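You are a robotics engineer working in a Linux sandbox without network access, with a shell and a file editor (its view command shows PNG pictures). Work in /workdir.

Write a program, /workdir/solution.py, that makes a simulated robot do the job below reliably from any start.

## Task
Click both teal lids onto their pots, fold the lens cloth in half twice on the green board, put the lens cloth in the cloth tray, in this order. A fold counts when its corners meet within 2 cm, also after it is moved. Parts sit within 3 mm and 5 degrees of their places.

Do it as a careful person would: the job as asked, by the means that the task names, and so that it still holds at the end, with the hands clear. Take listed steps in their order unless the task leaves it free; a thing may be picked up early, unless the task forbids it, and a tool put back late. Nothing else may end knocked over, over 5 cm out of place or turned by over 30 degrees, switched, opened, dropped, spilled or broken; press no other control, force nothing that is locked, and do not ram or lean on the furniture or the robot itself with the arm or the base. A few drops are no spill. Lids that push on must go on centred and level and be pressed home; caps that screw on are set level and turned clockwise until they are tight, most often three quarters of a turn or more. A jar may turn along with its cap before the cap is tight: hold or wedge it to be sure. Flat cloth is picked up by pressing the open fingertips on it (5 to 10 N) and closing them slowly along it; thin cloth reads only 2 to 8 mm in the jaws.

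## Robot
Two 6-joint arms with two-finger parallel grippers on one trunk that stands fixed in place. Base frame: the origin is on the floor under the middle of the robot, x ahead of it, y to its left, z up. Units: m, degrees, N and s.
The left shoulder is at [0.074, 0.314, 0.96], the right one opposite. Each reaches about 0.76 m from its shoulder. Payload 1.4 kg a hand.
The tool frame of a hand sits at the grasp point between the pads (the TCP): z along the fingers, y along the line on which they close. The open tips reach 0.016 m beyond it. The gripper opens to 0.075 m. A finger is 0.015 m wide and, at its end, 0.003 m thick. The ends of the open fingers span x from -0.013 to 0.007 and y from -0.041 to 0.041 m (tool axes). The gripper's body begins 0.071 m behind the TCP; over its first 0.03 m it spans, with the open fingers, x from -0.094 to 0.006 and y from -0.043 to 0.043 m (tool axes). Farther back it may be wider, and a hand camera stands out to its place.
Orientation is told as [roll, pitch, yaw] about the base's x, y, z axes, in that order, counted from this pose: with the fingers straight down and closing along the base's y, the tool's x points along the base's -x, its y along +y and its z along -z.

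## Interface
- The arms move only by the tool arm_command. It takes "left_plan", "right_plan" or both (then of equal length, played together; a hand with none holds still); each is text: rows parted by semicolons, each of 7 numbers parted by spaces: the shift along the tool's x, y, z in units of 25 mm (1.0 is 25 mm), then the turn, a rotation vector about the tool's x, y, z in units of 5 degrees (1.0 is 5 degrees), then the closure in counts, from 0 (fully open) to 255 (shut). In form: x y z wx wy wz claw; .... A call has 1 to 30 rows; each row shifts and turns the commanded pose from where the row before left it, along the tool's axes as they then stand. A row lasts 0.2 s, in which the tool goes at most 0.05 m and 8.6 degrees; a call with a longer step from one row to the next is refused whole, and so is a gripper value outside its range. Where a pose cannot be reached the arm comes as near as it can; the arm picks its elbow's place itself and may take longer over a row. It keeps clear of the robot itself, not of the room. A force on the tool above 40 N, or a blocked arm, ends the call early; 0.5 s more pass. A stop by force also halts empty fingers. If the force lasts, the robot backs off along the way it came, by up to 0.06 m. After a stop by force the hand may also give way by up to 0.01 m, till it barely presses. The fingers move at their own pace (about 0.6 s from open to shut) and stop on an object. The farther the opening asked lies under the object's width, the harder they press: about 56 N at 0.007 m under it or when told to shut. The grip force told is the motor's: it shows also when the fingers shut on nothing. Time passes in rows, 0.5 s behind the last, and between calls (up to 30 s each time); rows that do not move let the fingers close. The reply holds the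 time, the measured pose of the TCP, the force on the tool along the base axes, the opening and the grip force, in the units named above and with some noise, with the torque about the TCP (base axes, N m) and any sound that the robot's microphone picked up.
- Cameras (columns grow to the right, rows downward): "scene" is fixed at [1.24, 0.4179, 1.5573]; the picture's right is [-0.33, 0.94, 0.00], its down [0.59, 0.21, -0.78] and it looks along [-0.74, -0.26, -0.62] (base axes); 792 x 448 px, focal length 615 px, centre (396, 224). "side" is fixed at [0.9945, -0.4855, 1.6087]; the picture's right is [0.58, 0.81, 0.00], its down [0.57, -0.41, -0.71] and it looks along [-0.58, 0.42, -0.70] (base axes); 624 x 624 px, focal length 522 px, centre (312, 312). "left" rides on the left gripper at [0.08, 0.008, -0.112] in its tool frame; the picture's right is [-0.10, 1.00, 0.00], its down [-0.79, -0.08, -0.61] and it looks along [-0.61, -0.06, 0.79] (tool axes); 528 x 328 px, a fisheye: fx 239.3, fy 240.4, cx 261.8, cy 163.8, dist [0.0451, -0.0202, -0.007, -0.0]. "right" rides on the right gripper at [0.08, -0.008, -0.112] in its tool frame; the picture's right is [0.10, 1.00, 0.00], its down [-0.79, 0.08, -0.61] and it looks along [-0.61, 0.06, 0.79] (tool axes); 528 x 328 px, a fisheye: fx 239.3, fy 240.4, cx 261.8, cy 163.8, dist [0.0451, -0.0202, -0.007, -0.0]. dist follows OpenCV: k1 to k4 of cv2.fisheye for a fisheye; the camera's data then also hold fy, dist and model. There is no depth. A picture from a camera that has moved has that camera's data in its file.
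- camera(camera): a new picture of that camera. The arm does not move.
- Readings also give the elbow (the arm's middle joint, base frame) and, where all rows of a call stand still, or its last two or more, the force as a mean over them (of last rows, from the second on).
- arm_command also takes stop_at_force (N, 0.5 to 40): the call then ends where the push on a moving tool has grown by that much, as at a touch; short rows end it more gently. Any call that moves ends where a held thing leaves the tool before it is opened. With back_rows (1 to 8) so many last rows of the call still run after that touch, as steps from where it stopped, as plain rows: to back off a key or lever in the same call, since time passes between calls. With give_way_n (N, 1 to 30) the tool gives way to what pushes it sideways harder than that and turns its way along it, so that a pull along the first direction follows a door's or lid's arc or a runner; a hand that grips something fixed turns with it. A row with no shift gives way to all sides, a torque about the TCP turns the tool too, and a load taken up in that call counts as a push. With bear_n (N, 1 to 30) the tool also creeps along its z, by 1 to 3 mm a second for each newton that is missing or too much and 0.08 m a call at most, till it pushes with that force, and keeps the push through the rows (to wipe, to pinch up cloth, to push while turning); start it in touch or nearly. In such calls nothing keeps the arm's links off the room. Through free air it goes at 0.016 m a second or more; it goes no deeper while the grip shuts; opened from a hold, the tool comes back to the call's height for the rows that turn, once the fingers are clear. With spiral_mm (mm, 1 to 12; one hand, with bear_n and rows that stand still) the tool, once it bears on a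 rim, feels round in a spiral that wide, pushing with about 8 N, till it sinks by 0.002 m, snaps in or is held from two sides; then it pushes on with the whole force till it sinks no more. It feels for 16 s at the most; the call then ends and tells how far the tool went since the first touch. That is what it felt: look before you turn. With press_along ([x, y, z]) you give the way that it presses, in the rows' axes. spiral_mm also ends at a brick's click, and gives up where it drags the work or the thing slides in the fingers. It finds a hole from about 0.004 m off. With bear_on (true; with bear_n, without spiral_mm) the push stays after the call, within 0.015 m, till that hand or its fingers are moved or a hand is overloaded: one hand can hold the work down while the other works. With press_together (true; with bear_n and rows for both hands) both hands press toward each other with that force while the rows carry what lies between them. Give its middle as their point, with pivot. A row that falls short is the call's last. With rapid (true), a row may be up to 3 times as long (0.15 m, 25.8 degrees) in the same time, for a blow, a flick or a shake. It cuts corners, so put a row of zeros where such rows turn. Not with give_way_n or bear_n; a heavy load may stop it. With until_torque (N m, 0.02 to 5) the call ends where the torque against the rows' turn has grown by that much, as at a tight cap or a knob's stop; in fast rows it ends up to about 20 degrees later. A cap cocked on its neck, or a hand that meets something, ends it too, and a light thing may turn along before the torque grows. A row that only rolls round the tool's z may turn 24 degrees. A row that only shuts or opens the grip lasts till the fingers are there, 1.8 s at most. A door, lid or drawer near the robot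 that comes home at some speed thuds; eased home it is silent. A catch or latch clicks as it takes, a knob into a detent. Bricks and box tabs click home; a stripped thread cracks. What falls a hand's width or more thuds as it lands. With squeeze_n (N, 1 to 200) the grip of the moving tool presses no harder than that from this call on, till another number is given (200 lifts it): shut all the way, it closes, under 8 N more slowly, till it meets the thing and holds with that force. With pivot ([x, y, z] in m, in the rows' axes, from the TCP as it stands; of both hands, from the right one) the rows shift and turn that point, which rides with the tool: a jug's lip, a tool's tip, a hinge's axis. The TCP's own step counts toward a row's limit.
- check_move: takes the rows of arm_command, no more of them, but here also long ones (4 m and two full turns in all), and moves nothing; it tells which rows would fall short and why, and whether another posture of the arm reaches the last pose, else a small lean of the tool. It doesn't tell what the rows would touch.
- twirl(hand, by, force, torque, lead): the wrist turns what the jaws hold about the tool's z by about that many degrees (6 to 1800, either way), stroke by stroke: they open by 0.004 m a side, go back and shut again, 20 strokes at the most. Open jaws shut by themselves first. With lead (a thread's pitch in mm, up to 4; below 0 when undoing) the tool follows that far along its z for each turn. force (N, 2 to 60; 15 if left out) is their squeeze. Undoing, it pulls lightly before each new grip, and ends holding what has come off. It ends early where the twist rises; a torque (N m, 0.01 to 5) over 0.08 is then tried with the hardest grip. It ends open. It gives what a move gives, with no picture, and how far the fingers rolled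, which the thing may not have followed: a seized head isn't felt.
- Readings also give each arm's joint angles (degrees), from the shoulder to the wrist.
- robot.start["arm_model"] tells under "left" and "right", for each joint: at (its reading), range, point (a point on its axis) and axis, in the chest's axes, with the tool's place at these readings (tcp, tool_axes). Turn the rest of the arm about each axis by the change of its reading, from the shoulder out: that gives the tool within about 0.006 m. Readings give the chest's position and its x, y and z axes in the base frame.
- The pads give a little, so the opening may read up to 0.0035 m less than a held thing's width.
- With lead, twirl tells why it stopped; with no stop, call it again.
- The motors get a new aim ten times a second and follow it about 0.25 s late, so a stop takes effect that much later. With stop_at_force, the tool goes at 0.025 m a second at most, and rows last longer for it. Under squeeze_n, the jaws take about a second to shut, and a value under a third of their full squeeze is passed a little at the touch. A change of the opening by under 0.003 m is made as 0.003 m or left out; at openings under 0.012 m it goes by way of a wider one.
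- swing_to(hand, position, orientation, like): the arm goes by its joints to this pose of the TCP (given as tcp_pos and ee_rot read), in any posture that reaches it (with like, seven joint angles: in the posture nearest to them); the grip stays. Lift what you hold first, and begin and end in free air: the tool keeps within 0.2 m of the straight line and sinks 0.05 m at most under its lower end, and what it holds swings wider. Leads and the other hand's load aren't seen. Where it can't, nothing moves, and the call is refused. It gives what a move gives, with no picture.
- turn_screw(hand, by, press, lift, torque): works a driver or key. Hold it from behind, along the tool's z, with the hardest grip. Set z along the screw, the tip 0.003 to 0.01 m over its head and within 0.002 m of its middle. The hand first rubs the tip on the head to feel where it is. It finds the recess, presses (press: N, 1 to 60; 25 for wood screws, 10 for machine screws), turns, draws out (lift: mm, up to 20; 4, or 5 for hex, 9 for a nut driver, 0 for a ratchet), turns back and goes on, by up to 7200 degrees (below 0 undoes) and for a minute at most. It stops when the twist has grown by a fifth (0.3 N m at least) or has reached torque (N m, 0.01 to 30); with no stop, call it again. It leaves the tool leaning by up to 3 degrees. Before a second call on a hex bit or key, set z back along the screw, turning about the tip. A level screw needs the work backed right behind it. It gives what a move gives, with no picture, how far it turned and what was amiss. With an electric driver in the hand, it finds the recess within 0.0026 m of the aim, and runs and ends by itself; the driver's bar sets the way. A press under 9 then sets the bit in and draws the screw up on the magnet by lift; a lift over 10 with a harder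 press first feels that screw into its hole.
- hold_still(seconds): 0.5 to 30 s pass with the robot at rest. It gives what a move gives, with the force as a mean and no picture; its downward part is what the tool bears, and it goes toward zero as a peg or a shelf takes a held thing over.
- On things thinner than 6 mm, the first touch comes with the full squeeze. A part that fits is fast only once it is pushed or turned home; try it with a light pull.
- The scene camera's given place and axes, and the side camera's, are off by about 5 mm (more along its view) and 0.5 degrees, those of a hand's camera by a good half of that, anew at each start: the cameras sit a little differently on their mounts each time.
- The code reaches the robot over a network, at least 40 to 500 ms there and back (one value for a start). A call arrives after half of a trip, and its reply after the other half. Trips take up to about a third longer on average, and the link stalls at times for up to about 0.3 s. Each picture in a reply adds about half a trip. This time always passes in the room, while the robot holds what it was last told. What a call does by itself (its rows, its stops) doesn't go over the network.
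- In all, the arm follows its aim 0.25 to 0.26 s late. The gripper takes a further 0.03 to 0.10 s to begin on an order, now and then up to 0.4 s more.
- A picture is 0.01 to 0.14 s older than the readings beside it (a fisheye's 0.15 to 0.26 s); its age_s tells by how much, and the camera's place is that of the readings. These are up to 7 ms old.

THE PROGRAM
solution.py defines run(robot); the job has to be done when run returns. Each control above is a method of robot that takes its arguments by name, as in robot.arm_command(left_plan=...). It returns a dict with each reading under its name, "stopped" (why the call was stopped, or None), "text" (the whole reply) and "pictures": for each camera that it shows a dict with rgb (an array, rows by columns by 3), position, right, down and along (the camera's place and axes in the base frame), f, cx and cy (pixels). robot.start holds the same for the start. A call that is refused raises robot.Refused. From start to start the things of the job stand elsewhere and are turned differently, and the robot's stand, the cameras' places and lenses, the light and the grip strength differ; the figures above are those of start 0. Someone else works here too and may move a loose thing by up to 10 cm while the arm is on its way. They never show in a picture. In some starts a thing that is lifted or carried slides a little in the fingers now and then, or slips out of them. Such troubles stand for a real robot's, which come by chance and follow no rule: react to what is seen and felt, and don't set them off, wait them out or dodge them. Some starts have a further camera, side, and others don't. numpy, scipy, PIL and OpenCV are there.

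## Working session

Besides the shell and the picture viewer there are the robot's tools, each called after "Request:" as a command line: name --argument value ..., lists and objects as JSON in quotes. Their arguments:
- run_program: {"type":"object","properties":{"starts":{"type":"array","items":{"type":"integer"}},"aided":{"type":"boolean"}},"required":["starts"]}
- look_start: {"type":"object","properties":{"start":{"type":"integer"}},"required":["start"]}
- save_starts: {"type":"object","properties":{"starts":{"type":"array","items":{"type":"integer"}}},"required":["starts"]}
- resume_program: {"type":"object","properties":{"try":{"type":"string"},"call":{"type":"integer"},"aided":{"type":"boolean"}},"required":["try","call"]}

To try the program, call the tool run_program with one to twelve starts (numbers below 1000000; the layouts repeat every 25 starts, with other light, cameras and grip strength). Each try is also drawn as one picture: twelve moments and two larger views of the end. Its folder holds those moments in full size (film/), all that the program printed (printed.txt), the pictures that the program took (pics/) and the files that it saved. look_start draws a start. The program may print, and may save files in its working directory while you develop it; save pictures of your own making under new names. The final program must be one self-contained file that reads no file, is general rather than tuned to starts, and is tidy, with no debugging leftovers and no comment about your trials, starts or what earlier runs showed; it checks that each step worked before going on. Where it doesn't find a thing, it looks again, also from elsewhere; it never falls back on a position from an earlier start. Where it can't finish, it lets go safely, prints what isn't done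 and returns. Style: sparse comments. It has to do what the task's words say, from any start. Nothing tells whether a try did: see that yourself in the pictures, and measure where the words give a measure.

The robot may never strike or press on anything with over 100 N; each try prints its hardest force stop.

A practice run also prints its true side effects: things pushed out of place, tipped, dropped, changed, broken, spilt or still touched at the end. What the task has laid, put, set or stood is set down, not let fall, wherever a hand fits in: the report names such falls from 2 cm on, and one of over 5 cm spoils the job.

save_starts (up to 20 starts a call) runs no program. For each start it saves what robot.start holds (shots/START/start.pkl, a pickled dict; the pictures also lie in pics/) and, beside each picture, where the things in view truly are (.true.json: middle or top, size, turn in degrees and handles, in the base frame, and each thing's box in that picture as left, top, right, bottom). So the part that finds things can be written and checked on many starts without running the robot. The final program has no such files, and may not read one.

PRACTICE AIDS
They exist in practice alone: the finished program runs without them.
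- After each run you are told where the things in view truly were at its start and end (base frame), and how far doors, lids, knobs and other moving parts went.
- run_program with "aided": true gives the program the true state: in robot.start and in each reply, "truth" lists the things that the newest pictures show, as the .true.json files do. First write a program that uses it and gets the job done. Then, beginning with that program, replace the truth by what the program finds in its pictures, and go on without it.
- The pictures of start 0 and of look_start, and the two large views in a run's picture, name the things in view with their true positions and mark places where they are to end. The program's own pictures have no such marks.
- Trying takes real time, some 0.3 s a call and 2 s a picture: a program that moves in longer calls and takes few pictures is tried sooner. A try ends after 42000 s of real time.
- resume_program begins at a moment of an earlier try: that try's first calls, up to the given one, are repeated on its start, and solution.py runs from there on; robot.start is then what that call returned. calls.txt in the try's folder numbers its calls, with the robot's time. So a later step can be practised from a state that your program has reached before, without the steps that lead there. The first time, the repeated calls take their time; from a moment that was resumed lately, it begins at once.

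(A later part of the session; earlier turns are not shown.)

Request:
resume_program --try "046_start4" --call 77 --aided true

```text
start 4: the program ran to its end; ended at 199 s after 44 calls; force stops 0; side effects: none; picture: runs/059_start4/film.png
truly, at the start (base frame, m): lens pad holder middle [0.509, 0.213, 0.774], turned 112.0 degrees; teal lid middle [0.382, 0.276, 0.756], turned -100.0 degrees; teal lid middle [0.393, 0.153, 0.756], turned -74.0 degrees; lens cloth middle [0.418, -0.41, 0.772], its own corners [[0.516, -0.393, 0.751], [0.463, -0.47, 0.752], [0.437, -0.455, 0.792], [0.312, -0.302, 0.751]], 30% lying open; green board top [0.468, -0.102, 0.762], turned -84.0 degrees; cloth tray top [0.385, 0.45, 0.754], turned -92.0 degrees; cloth tray middle [0.385, 0.45, 0.76], turned -92.0 degrees; green board middle [0.468, -0.102, 0.756], turned -84.0 degrees; memory chip middle [0.604, 0.594, 0.757], turned -90.0 degrees; microchip middle [0.604, 0.646, 0.757], turned -90.0 degrees
truly, at the end (base frame, m): lens pad holder middle [0.509, 0.213, 0.774], turned 112.0 degrees; teal lid middle [0.382, 0.276, 0.756], turned -100.0 degrees; teal lid middle [0.393, 0.153, 0.756], turned -74.0 degrees; lens cloth middle [0.414, -0.082, 0.768], its own corners [[0.468, 0.025, 0.763], [0.456, -0.006, 0.762], [0.518, -0.165, 0.773], [0.451, 0.022, 0.774]], 32% lying open; green board top [0.468, -0.102, 0.762], turned -84.0 degrees; cloth tray top [0.385, 0.45, 0.754], turned -92.0 degrees; cloth tray middle [0.385, 0.45, 0.76], turned -92.0 degrees; antistatic bag middle [0.33, -0.66, 0.761], turned -100.0 degrees; relay middle [0.599, -0.396, 0.765], turned -82.0 degrees; antistatic bag middle [0.5, -0.635, 0.77], turned -78.0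 degrees; terminal block middle [0.607, -0.438, 0.76], turned -82.0 degrees; capacitor middle [0.614, -0.479, 0.77], turned -82.0 degrees; open parts tray middle [0.625, -0.435, 0.767], turned -82.0 degrees; relay middle [0.635, -0.391, 0.765], turned -82.0 degrees; green board middle [0.468, -0.102, 0.756], turned -84.0 degrees; terminal block middle [0.639, -0.433, 0.76], turned -82.0 degrees
overhang 19
[7] touch off [0, -1, 1] w 0.0241 | [14] in off [0, 0, 0] w 0.0241 | [17] in off [-1, 2, -1] w 0.0241 | [20] in off [0, 0, 1] w 0.0241 | [23] in off [-1, -1, 0] w 0.0241 | [25] shut off [2, 3, 4] w 0.0017 | 
[37] t187 quarter GAP 195 rel [[-1, 52], [-14, 32], [48, -130], [-33, 46]] open 0.31 top 41
[42] t198 quarter GAP 199 rel [[-5, 56], [-17, 25], [45, -134], [-22, 53]] open 0.32 top 40
box [181, 224] at [-57, 18] yaw 4.5 fill 0.81
```

```bash
cd /workdir/dev; rm -f s1.png; PX=200 LAST=13 python3 z.py 059 7 280 .34
```

```text
(no output)
```

View /workdir/dev/s1.png

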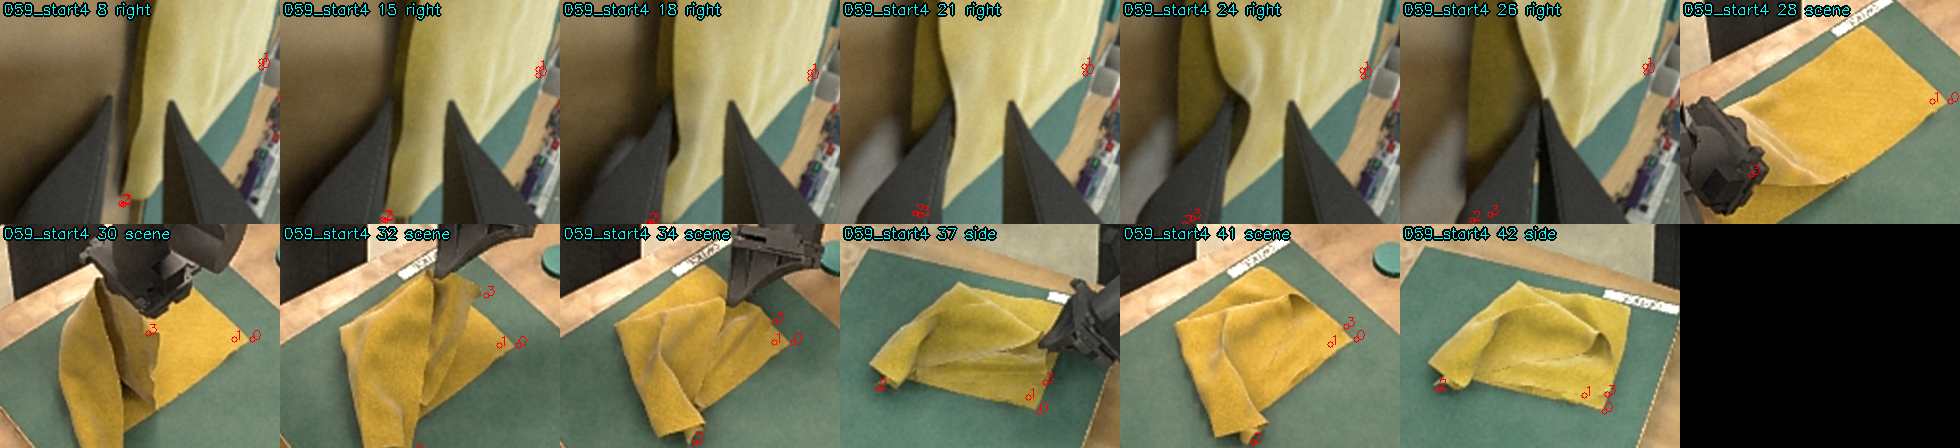

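```bash
cd /workdir/dev; wc -l src/*.py e_q.py; cat src/a_geo.py src/b_robot.py
```

```text
   325 src/a_geo.py
   247 src/b_robot.py
    81 src/base0.py
   347 src/c_lids.py
    28 src/cam0.py
    95 src/d_see.py
    60 src/dbg.py
    10 src/e_a.py
     7 src/e_b.py
    10 src/e_c.py
    17 src/e_cal.py
     9 src/e_cal2.py
    15 src/e_d.py
     5 src/e_d2.py
     5 src/e_l.py
    19 src/e_l2.py
     2 src/e_p.py
   104 src/e_p0.py
   128 src/e_q.py
     7 src/e_s.py
   230 src/f_cloth.py
   181 src/f_old.py
    47 src/x_util.py
  1979 total
"""Click both lids onto their pots, spread and fold the lens cloth twice, and lay it in its tray."""
import cv2
import numpy as np
from scipy import ndimage
from scipy.optimize import least_squares
from scipy.spatial.transform import Rotation

HANDS = ("left", "right")
OTHER = {"left": "right", "right": "left"}

# Sizes of the bench and of the things on it, in metres.
TABLE_Z = 0.750
BOARD_Z = 0.762
BOARD_HALF = np.array([0.17, 0.18])

# The arm's geometry; the fingertips are given in the tool frame.
BASE = {"left": np.array([0.06, 0.3, 0.96]), "right": np.array([0.06, -0.3, 0.96])}
SHOULDER, UPPER_ARM, FOREARM, WRIST, ELBOW_ZERO = 0.02, 0.264, 0.2522, 0.074, 13.77
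TOOL = np.array([0.044, 0.0, 0.1667])
TIP = np.array([-0.003, 0.0, 0.016])
FULL_WIDTH = 0.075
STIFFNESS = np.array([80, 80, 80, 10, 10, 10])  # N m a radian

UP = np.array([0.0, 0.0, 1.0])
DOWN = np.diag([-1.0, 1.0, -1.0])


class Trouble(Exception):
    """A step could not be done."""


# ---------------------------------------------------------------- geometry

def vec(*values):
    return np.array(values, float)


def norm(v):
    return np.linalg.norm(v, axis=-1)


def unit(v):
    v = np.asarray(v, float)
    return v / (norm(v)[..., None] + 1e-12)


def at(xy, z):
    return vec(xy[0], xy[1], z)


def across(v):
    return vec(-v[1], v[0])


def bearing(v):
    return np.degrees(np.arctan2(v[1], v[0]))


def toward(degrees):
    return vec(np.cos(np.radians(degrees)), np.sin(np.radians(degrees)))


def wrap(degrees, period=360):
    return (degrees + period / 2) % period - period / 2


def rot_exp(v):
    return Rotation.from_rotvec(v).as_matrix()


def rot_log(R):
    return Rotation.from_matrix(R).as_rotvec()


def rot_x(degrees):
    c, s = toward(degrees)
    return np.array([[1, 0, 0], [0, c, -s], [0, s, c]])


def rot_y(degrees):
    c, s = toward(degrees)
    return np.array([[c, 0, s], [0, 1, 0], [-s, 0, c]])


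def rot_z(degrees):
    c, s = toward(degrees)
    return np.array([[c, -s, 0], [s, c, 0], [0, 0, 1]])


def nearest_rotation(M):
    u, _, v = np.linalg.svd(np.asarray(M, float))
    return u @ v


def aim(yaw, tilt=0.0):
    """Tool axes with level jaws, the fingers leaning by tilt from straight down toward yaw."""
    return rot_z(yaw) @ rot_y(-tilt) @ DOWN


def heading(hand, p):
    return bearing(np.asarray(p)[:2] - BASE[hand][:2])


def forward(hand, q):
    """TCP pose for the joints (heading, shoulder, elbow, pitch, side, roll), and the links' ends."""
    joints = [vec(SHOULDER, 0, 0)]
    for length, angle in ((UPPER_ARM, q[1]), (FOREARM, q[1] + q[2] - ELBOW_ZERO), (WRIST, q[1] + q[2] + q[3])):
        c, s = toward(angle)
        joints.append(joints[-1] + length * vec(s, 0, c))
    turn = rot_z(q[0])
    joints = BASE[hand] + np.array(joints) @ turn.T
    R = turn @ rot_y(q[1] + q[2] + q[3] - 180) @ rot_x(q[4]) @ rot_z(-q[5]) @ DOWN
    return joints[-1] + R @ TOOL, R, joints


def inverse(hand, p, R):
    """Joints for a TCP pose, and how much farther the arm could stretch."""
    w = p - R @ TOOL - BASE[hand]
    turn = np.arctan2(w[1], w[0])
    out, side = vec(np.cos(turn), np.sin(turn), 0), vec(-np.sin(turn), np.cos(turn), 0)
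    pitch = np.arctan2(R[:, 2] @ out, R[2, 2]) % (2 * np.pi)
    lean = np.arcsin(np.clip(R[:, 2] @ side, -1, 1))
    r, u = w @ out - SHOULDER - WRIST * np.sin(pitch), w[2] - WRIST * np.cos(pitch)
    span = np.hypot(r, u)
    bend = np.arccos(np.clip((span ** 2 - UPPER_ARM ** 2 - FOREARM ** 2) / (2 * UPPER_ARM * FOREARM), -1, 1))
    shoulder = np.arctan2(r, u) - np.arctan2(FOREARM * np.sin(bend), UPPER_ARM + FOREARM * np.cos(bend))
    axis = UP * np.sin(pitch) - out * np.cos(pitch)
    roll = np.arctan2(R[:, 1] @ axis, -R[:, 0] @ axis)
    q = np.degrees([turn, shoulder, bend, pitch - shoulder - bend, lean, roll])
    return q + vec(0, 0, ELBOW_ZERO, -ELBOW_ZERO, 0, 0), UPPER_ARM + FOREARM - span


def leeway(hand, p, R):
    """Least distance from a limit of the arm, in degrees or millimetres; below 0 is out of reach."""
    q, slack = inverse(hand, p, R)
    return min(slack * 1000 - 7, 112 - q[1], 168 - q[2], 84 - abs(q[3]), 82 - abs(q[4]), 110 - abs(q[5]))


def with_tip_at(p, R):
    return p - R @ TIP, R


def pushing(hand, p, R, force):
    """The pose to ask of the soft joints so that fingertips resting in this pose push with that force."""
    if not np.any(force):
        return p, R
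    q = inverse(hand, p, R)[0]
    tips = np.array([P + Q @ TIP for P, Q, _ in (forward(hand, q + d) for d in 0.01 * np.eye(7, 6))])
    levers = (tips[:6] - tips[6]) / np.radians(0.01)
    return forward(hand, q + np.degrees(levers @ force / STIFFNESS))[:2]


def between(a, b, t):
    return a[0] + (b[0] - a[0]) * t, a[1] @ rot_exp(rot_log(a[1].T @ b[1]) * t)


def rows_needed(a, b, step, turn):
    angle = np.degrees(norm(rot_log(a[1].T @ b[1])))
    return max(1, int(np.ceil(max(norm(b[0] - a[0]) / step, angle / turn))))


class ArmModel:
    """Maps what the motors read to where the hand and its camera truly are."""

    # Joint offsets (degrees), sag (degrees a metre of lever), camera shift (mm), camera turn (degrees).
    USUAL = vec(0, 0, 0, 0, 0, 0, 1.8, 1.5, 2.2, 0, 0, 0, 0, 0, 0)
    SPREAD = vec(1.5, 1.5, 2, 3, 3, 4, 1, 1, 1, 2.5, 2.5, 2.5, 0.25, 0.25, 0.25)

    def __init__(self, hand, start):
        self.hand = hand
        self.errors = self.USUAL.copy()
        model, picture = start["arm_model"][hand], View(start["pictures"][hand])
        p, R = np.add(model["tcp"], start["chest position"]), nearest_rotation(np.transpose(model["tool_axes"]))
        self.mount = R.T @ (picture.p - p), R.T @ picture.R

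    def joint_errors(self, q):
        p, R, joints = forward(self.hand, q)
        out = toward(q[0])
        shoulder, elbow, wrist, load = (x[:2] @ out for x in (*joints[:3], p - 0.1 * R[:, 2]))
        levers = vec((elbow + load) / 2 - shoulder, load - elbow, load - wrist)
        return self.errors[:6] + np.r_[0, self.errors[6:9] * levers, 0, 0]

    def true(self, p, R):
        q = inverse(self.hand, p, R)[0]
        return forward(self.hand, q + self.joint_errors(q))[:2]

    def read(self, p, R):
        q = inverse(self.hand, p, R)[0]
        return forward(self.hand, q - self.joint_errors(q))[:2]

    def camera_mount(self):
        return self.mount[0] + self.errors[9:12] / 1000, rot_exp(np.radians(self.errors[12:])) @ self.mount[1]

    def true_tool(self, camera_p, camera_R):
        R = camera_R @ self.mount[1].T
        return self.true(camera_p - R @ self.mount[0], R)

    def true_camera(self, camera_p, camera_R):
        p, R = self.true_tool(camera_p, camera_R)
        shift, turn = self.camera_mount()
        return p + R @ shift, R @ turn


# ---------------------------------------------------------------- pictures

class View:
    """A picture with its camera."""

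    def __init__(self, picture):
        self.rgb = np.ascontiguousarray(picture["rgb"])
        self.height, self.width = self.rgb.shape[:2]
        self.p = np.array(picture["position"], float)
        self.R = nearest_rotation(np.transpose([picture["right"], picture["down"], picture["along"]]))
        self.told = self.p, self.R
        self.focal = vec(picture["f"], picture.get("fy", picture["f"]))
        self.centre = vec(picture["cx"], picture["cy"]) - 0.5
        self.fisheye = picture.get("model") == "fisheye"
        self.dist = np.array(picture.get("dist", np.zeros(4)), float)
        self.tool = None

    def bend(self, angle):
        q, k = angle * angle, self.dist
        return angle * (1 + q * (k[0] + q * (k[1] + q * (k[2] + q * k[3]))))

    def pixel(self, points):
        X = (np.asarray(points, float) - self.p) @ self.R
        if not self.fisheye:
            return X[..., :2] / np.maximum(X[..., 2:], 1e-3) * self.focal + self.centre
        r = norm(X[..., :2]) + 1e-12
        scale = self.bend(np.minimum(np.arctan2(r, X[..., 2]), 1.45)) / r
        return X[..., :2] * scale[..., None] * self.focal + self.centre

    def own_rays(self, pixels):
        m = (np.asarray(pixels, float) - self.centre) / self.focal
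        if not self.fisheye:
            return unit(np.concatenate([m, np.ones_like(m[..., :1])], -1))
        r = np.minimum(norm(m), 1.35) + 1e-12
        angle = r
        for _ in range(8):
            angle = angle + r - self.bend(angle)
        return np.concatenate([unit(m) * np.sin(angle)[..., None], np.cos(angle)[..., None]], -1)

    def rays(self, pixels):
        return self.own_rays(pixels) @ self.R.T

    def on_level(self, pixels, z):
        d = self.rays(pixels)
        return self.p + d * ((z - self.p[2]) / np.minimum(d[..., 2], -1e-3))[..., None]

    def inside(self, pixels, border=2):
        ok = np.all((pixels >= border) & (pixels <= vec(self.width, self.height) - 1 - border), -1)
        return ok & (norm((pixels - self.centre) / self.focal) < 1.08) if self.fisheye else ok

    def sample(self, image, pixels):
        pixels = np.asarray(pixels)
        return ndimage.map_coordinates(image, [pixels[..., 1], pixels[..., 0]], order=1, mode="nearest")

    def smooth(self, sigma=0.7):
        return cv2.GaussianBlur(self.rgb.astype(np.float32), (0, 0), sigma)


def hues(image):
    """Log ratios of green to red and of blue to green."""
    logs = np.log(np.asarray(image, np.float32) + 6)
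    return logs[..., 1] - logs[..., 0], logs[..., 2] - logs[..., 1]


class Plan:
    """A level grid on which pictures are redrawn as seen from straight above."""

    def __init__(self, low, high, cell):
        self.low, self.cell = np.asarray(low, float), cell
        self.shape = tuple(np.ceil((np.asarray(high) - self.low) / cell).astype(int)[::-1])
        self.xy = self.place(np.indices(self.shape)[::-1].transpose(1, 2, 0))

    def place(self, cells):
        return self.low + np.asarray(cells) * self.cell

    def index(self, xy):
        return (np.asarray(xy) - self.low) / self.cell

    def draw(self, view, image, z):
        pixels = view.pixel(np.dstack([self.xy, np.zeros(self.shape) + z])).astype(np.float32)
        return cv2.remap(image, pixels, None, cv2.INTER_LINEAR), view.inside(pixels)


def blobs(mask, least):
    """Connected parts of a mask with at least so many cells, the largest first."""
    count, labels, stats, _ = cv2.connectedComponentsWithStats(mask.astype(np.uint8))
    order = sorted(range(1, count), key=lambda k: -stats[k, 4])
    return [labels == k for k in order if stats[k, 4] >= least]


def outline(mask):
    return max(cv2.findContours(mask.astype(np.uint8), cv2.RETR_EXTERNAL, cv2.CHAIN_APPROX_NONE)[0], key=len)[:, 0]


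def disc(radius):
    return cv2.getStructuringElement(cv2.MORPH_ELLIPSE, (2 * radius + 1, 2 * radius + 1))


def opened(mask, radius):
    return cv2.morphologyEx(mask.astype(np.uint8), cv2.MORPH_OPEN, disc(radius)) > 0


def closed(mask, radius):
    return cv2.morphologyEx(mask.astype(np.uint8), cv2.MORPH_CLOSE, disc(radius)) > 0


def edge_points(view, mask, level, reach=4):
    """Sub-pixel outline of a mask where level falls, with the colours inside and outside of it."""
    points = outline(mask).astype(float)
    along = unit(np.roll(points, -4, 0) - np.roll(points, 4, 0))
    outward = np.c_[-along[:, 1], along[:, 0]]
    steps = np.arange(-reach, reach + 0.01, 0.25)
    profile = view.sample(level, points[:, None] + steps[:, None] * outward[:, None])
    middle = (profile[:, :4].mean(1) + profile[:, -4:].mean(1)) / 2
    i, n = np.maximum((profile < middle[:, None]).argmax(1), 1), np.arange(len(points))
    part = np.clip((profile[n, i - 1] - middle) / (profile[n, i - 1] - profile[n, i] + 1e-9), 0, 1)
    points = points + outward * (steps[i - 1] + 0.25 * part)[:, None]
    image = view.smooth()
    inner, outer = (np.stack([view.sample(image[..., k], points + s * reach * outward) for k in range(3)], -1)
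                    for s in (-1, 1))
    keep = view.inside(points, reach)
    return points[keep], inner[keep], outer[keep]


# ---------------------------------------------------------------- the robot

class Arms:
    """Moves the hands through true poses and takes pictures with corrected cameras."""

    def __init__(self, robot):
        self.robot = robot
        self.reply = robot.start
        self.models = {hand: ArmModel(hand, robot.start) for hand in HANDS}
        self.fixed = [name for name in robot.start["pictures"] if name not in HANDS]
        self.fixed_poses = {}
        self.asked = {hand: self.reading(hand) for hand in HANDS}
        self.opening = {hand: FULL_WIDTH if self.width(hand) > 0.07 else 0.0 for hand in HANDS}
        self.push = {hand: np.zeros(3) for hand in HANDS}
        self.heard = ""

    def reading(self, hand):
        turn = Rotation.from_euler("xyz", self.reply[hand + "_ee_rot"], degrees=True).as_matrix()
        return np.array(self.reply[hand + "_tcp_pos"], float), turn @ DOWN

    def pose(self, hand):
        return self.models[hand].true(*self.reading(hand))

    def aimed(self, hand):
        return self.models[hand].true(*self.asked[hand])

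    def tip(self, hand):
        p, R = self.pose(hand)
        return p + R @ TIP

    def width(self, hand):
        return self.reply[hand + "_width"]

    def force(self, hand):
        return np.array(self.reply.get(hand + "_mean force", self.reply[hand + "_force"]), float)

    def correct(self, name, view):
        if name in HANDS:
            view.tool = self.models[name].true_tool(*view.told)
            view.p, view.R = self.models[name].true_camera(*view.told)
        elif name in self.fixed_poses:
            view.p, view.R = self.fixed_poses[name]
        return view

    def look(self, name):
        return self.correct(name, View(self.robot.camera(camera=name)["pictures"][name]))

    def send(self, rows, **options):
        plans = {hand + "_plan": ";".join(
            " ".join(f"{v:.4f}" for v in np.r_[shift / 0.025, np.degrees(turn) / 5])
            + f" {round(255 * (1 - opening / FULL_WIDTH))}" for shift, turn, opening in steps)
            for hand, steps in rows.items()}
        self.reply = self.robot.arm_command(**plans, **options)
        self.heard += str(self.reply.get("heard", ""))
        for hand, steps in rows.items():
            self.opening[hand] = steps[-1][2]
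            if self.reply["stopped"] or "bear_n" in options:
                self.asked[hand], self.push[hand] = self.reading(hand), np.zeros(3)
        return self.reply["stopped"]

    def follow(self, paths, **options):
        """Play lists of (position, axes, opening), one row each; returns why it stopped, if it did."""
        now, steps = {hand: self.asked[hand] for hand in paths}, []
        for row in zip(*paths.values()):
            ends = {hand: self.models[hand].read(*goal[:2]) for hand, goal in zip(paths, row)}
            count = max(rows_needed(now[hand], ends[hand], 0.049, 8.4) for hand in paths)
            steps += [{hand: (*between(now[hand], ends[hand], i / count), goal[2]) for hand, goal in zip(paths, row)}
                      for i in range(1, count + 1)]
            now = ends
        now = dict(self.asked)
        for first in range(0, len(steps), 30):
            rows = {hand: [] for hand in paths}
            for step in steps[first:first + 30]:
                for hand, (P, Q, opening) in step.items():
                    p, R = now[hand]
                    rows[hand].append((R.T @ (P - p), rot_log(R.T @ Q), opening))
                    now[hand] = P, Q
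            stopped = self.send(rows, **options)
            if stopped:
                print('  STOP', self.robot.n, stopped[:90], [self.width(h) for h in paths])  # DEBUG
                break
        for hand in paths:
            # The commanded pose is not told, so its estimate is drawn toward the readings.
            off = norm(now[hand][0] - self.reading(hand)[0]) + 1e-6
            trust = 1.0 if stopped or "bear_n" in options else max(0.25, 1 - 0.003 / off)
            self.asked[hand] = between(now[hand], self.reading(hand), trust)
        return stopped

    def move(self, goals, step=0.04, turn=7.5, rest=0, **options):
        """Straight legs through goals, which hold for each hand a list of (position, axes[, opening])."""
        paths = {hand: [] for hand in goals}
        now = {hand: (*self.aimed(hand), self.opening[hand]) for hand in goals}
        for leg in zip(*goals.values()):
            count = max(rows_needed(now[hand], goal, step, turn) for hand, goal in zip(goals, leg))
            for hand, goal in zip(goals, leg):
                opening = goal[2] if len(goal) > 2 else now[hand][2]
                paths[hand] += [(*between(now[hand], goal, i / count), opening) for i in range(1, count + 1)]
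                now[hand] = (goal[0], goal[1], opening)
        return self.follow({hand: path + path[-1:] * rest for hand, path in paths.items()}, **options)

    def go(self, hand, *goals, **options):
        return self.move({hand: goals}, **options)

    def settle(self, goals, within=0.001, tries=3):
        """Make up for what the soft joints leave the hands short of their poses."""
        for _ in range(tries):
            rows = {}
            for hand, goal in goals.items():
                (p, R), (P, Q) = self.reading(hand), self.models[hand].read(*goal[:2])
                shift, turn = R.T @ (P - p), rot_log(R.T @ Q)
                if within < norm(shift) < 0.03:
                    rows[hand] = [(0.85 * shift, 0.6 * turn.clip(-0.05, 0.05), self.opening[hand])]
            if not rows or self.send(rows):
                break
        for hand in goals:
            self.asked[hand] = self.reading(hand)

    def grip(self, openings, rows=1, **options):
        """Change the openings evenly over so many rows, with the arms still."""
        still = np.zeros(3)
        return self.send({hand: [(still, still, w) for w in np.linspace(self.opening[hand], width, rows + 1)[1:]]
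                          for hand, width in openings.items()}, **options)

    def press(self, forces, pace=1.5, rest=1):
        """Change the force with which fingertips push on what they touch, by pace newtons a row."""
        forces = {hand: np.zeros(3) + force for hand, force in forces.items()}
        count = min(28, 1 + int(max(norm(force - self.push[hand]) for hand, force in forces.items()) / pace))
        rows = {}
        for hand, force in forces.items():
            ramp = list(np.linspace(self.push[hand], force, count + 1)) + [force] * rest
            poses = [pushing(hand, *self.asked[hand], f) for f in ramp]
            rows[hand] = [(R.T @ (P - p), rot_log(R.T @ Q), self.opening[hand])
                          for (p, R), (P, Q) in zip(poses, poses[1:])]
            self.push[hand] = force
        return self.send(rows)

    def swing(self, goals, rest=0):
        """Go to poses along straight lines in the joints, which keeps within their ranges."""
        joints = {hand: (inverse(hand, *self.aimed(hand))[0], inverse(hand, *goal[:2])[0])
                  for hand, goal in goals.items()}

        def sweep(count):
            return {hand: [forward(hand, a + (b - a) * t)[:2] for t in np.linspace(0, 1, count + 1)]
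                    for hand, (a, b) in joints.items()}

        paths = sweep(max(rows_needed(a, b, 0.045 / 8, 7.8 / 8)
                          for path in sweep(8).values() for a, b in zip(path, path[1:])))
        openings = {hand: goal[2] if len(goal) > 2 else self.opening[hand] for hand, goal in goals.items()}
        return self.follow({hand: [(*pose, openings[hand]) for pose in path[1:] + path[-1:] * rest]
                            for hand, path in paths.items()})

    def park(self, *hands):
        """Draw hands back beside the trunk, out of the cameras' way."""
        self.swing({hand: forward(hand, vec(25 if hand == "left" else -25, -22, 118, 58, 0, 0))[:2] for hand in hands})


# ---------------------------------------------------------------- the board and calibration

BENCH = Plan((0.2, -0.8), (0.9, 0.85), 0.003)


class Board:
    half = BOARD_HALF

    def __init__(self, centre, yaw):
        self.centre, self.yaw = np.asarray(centre, float), yaw

    def local(self, xy):
        return (np.asarray(xy)[..., :2] - self.centre) @ rot_z(self.yaw)[:2, :2]

    def place(self, local):
        return self.centre + np.asarray(local) @ rot_z(self.yaw)[:2, :2].T

    def beyond(self, xy):
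        return (np.abs(self.local(xy)) - self.half).max(-1)

    def height(self, xy):
        return np.where(self.beyond(xy) < 0, BOARD_Z, TABLE_Z)

    def misfit(self, p, rays):
        """Angles by which rays from p miss the board's edge."""
        steep = np.maximum(-rays[:, 2], 0.05)
        reach = (p[2] - BOARD_Z) / steep
        return self.beyond(p + rays * reach[:, None]) / reach * np.sqrt(steep)


def rough_board(view):
    image, seen = BENCH.draw(view, view.smooth(), BOARD_Z)
    for part in blobs(opened((hues(image)[0] > 0.09) & seen, 4), 0.06 / BENCH.cell ** 2):
        centre, size, angle = cv2.minAreaRect(outline(part))
        if np.all(np.abs(np.array(size) * BENCH.cell - 0.35) < 0.06):
            return Board(BENCH.place(centre), wrap(angle, 90))
    return None


def board_edge(view, board):
    """Rays, in the camera's axes, to where the board's green top meets the wood."""
    image = view.smooth()
    grid = np.indices(image.shape[:2])[::-1].transpose(1, 2, 0)
    near = board.beyond(view.on_level(grid, BOARD_Z)) < 0.08
    parts = blobs(opened((hues(image)[0] > 0.08) & near, 1), 500)
    if not parts:
        return np.zeros((0, 3))
    points, inner, outer = edge_points(view, parts[0], image[..., 1] - image[..., 0])
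    return view.own_rays(points[(hues(inner)[0] > 0.1) & (hues(outer)[0] < -0.09)][::3])


def calibrate(arms, board):
    """Fit the arms' and cameras' errors, and the board's place, to pictures of the board's edge."""
    postures = ((8, 25, 80, 62, -16, -55), (4, 12, 105, 35, -12, -65), (0, 40, 62, 62, 0, 0),
                (-4, 22, 96, 35, 5, 68), (-12, 8, 95, 54, 21, 50), (0, 16, 88, 62, -4, 0))
    shots = []
    for hand in ("right", "left"):
        mirror = vec(1, 1, 1, 1, 1, 1) if hand == "right" else vec(-1, 1, 1, 1, -1, -1)
        for posture in postures:
            q = mirror * posture + vec(heading(hand, board.centre), 0, 0, 0, 0, 0)
            arms.swing({hand: forward(hand, q)[:2]}, rest=2)
            shots.append((hand, arms.look(hand)))
        arms.park(hand)
    fixed = [(name, arms.look(name)) for name in arms.fixed]
    edges = [board_edge(view, board) for _, view in shots + fixed]

    def unpack(x):
        for k, hand in enumerate(HANDS):
            arms.models[hand].errors = ArmModel.USUAL + ArmModel.SPREAD * x[3 + 15 * k:18 + 15 * k]
        for k, (name, view) in enumerate(fixed):
            shift, turn = x[33 + 6 * k:39 + 6 * k].reshape(2, 3)
            arms.fixed_poses[name] = (view.told[0] + view.told[1] @ (shift * vec(0.005, 0.005, 0.01)),
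                                      rot_exp(np.radians(0.5 * turn)) @ view.told[1])
        return Board(board.centre + 0.02 * x[:2], board.yaw + 3 * x[2])

    def misfits(x):
        fitted = unpack(x)
        views = [arms.correct(name, view) for name, view in shots + fixed]
        return [fitted.misfit(view.p, rays @ view.R.T) * view.focal[0] for view, rays in zip(views, edges)]

    def cost(x, scale):
        pixels = np.concatenate(misfits(x))
        return np.r_[0.35 * np.sign(pixels) * scale * np.sqrt(np.log1p((pixels / scale) ** 2)), x]

    x = np.zeros(33 + 6 * len(fixed))
    for scale in (12, 3, 1.2):
        x = least_squares(cost, x, args=(scale,), max_nfev=12, ftol=1e-3).x
    good = [len(m) > 30 and np.mean(np.abs(m) < 3) > 0.6 for m in misfits(x)]
    return unpack(x), all(sum(g for g, (name, _) in zip(good, shots) if name == hand) >= 5 for hand in HANDS)wc: e_q.py: No such file or directory
```

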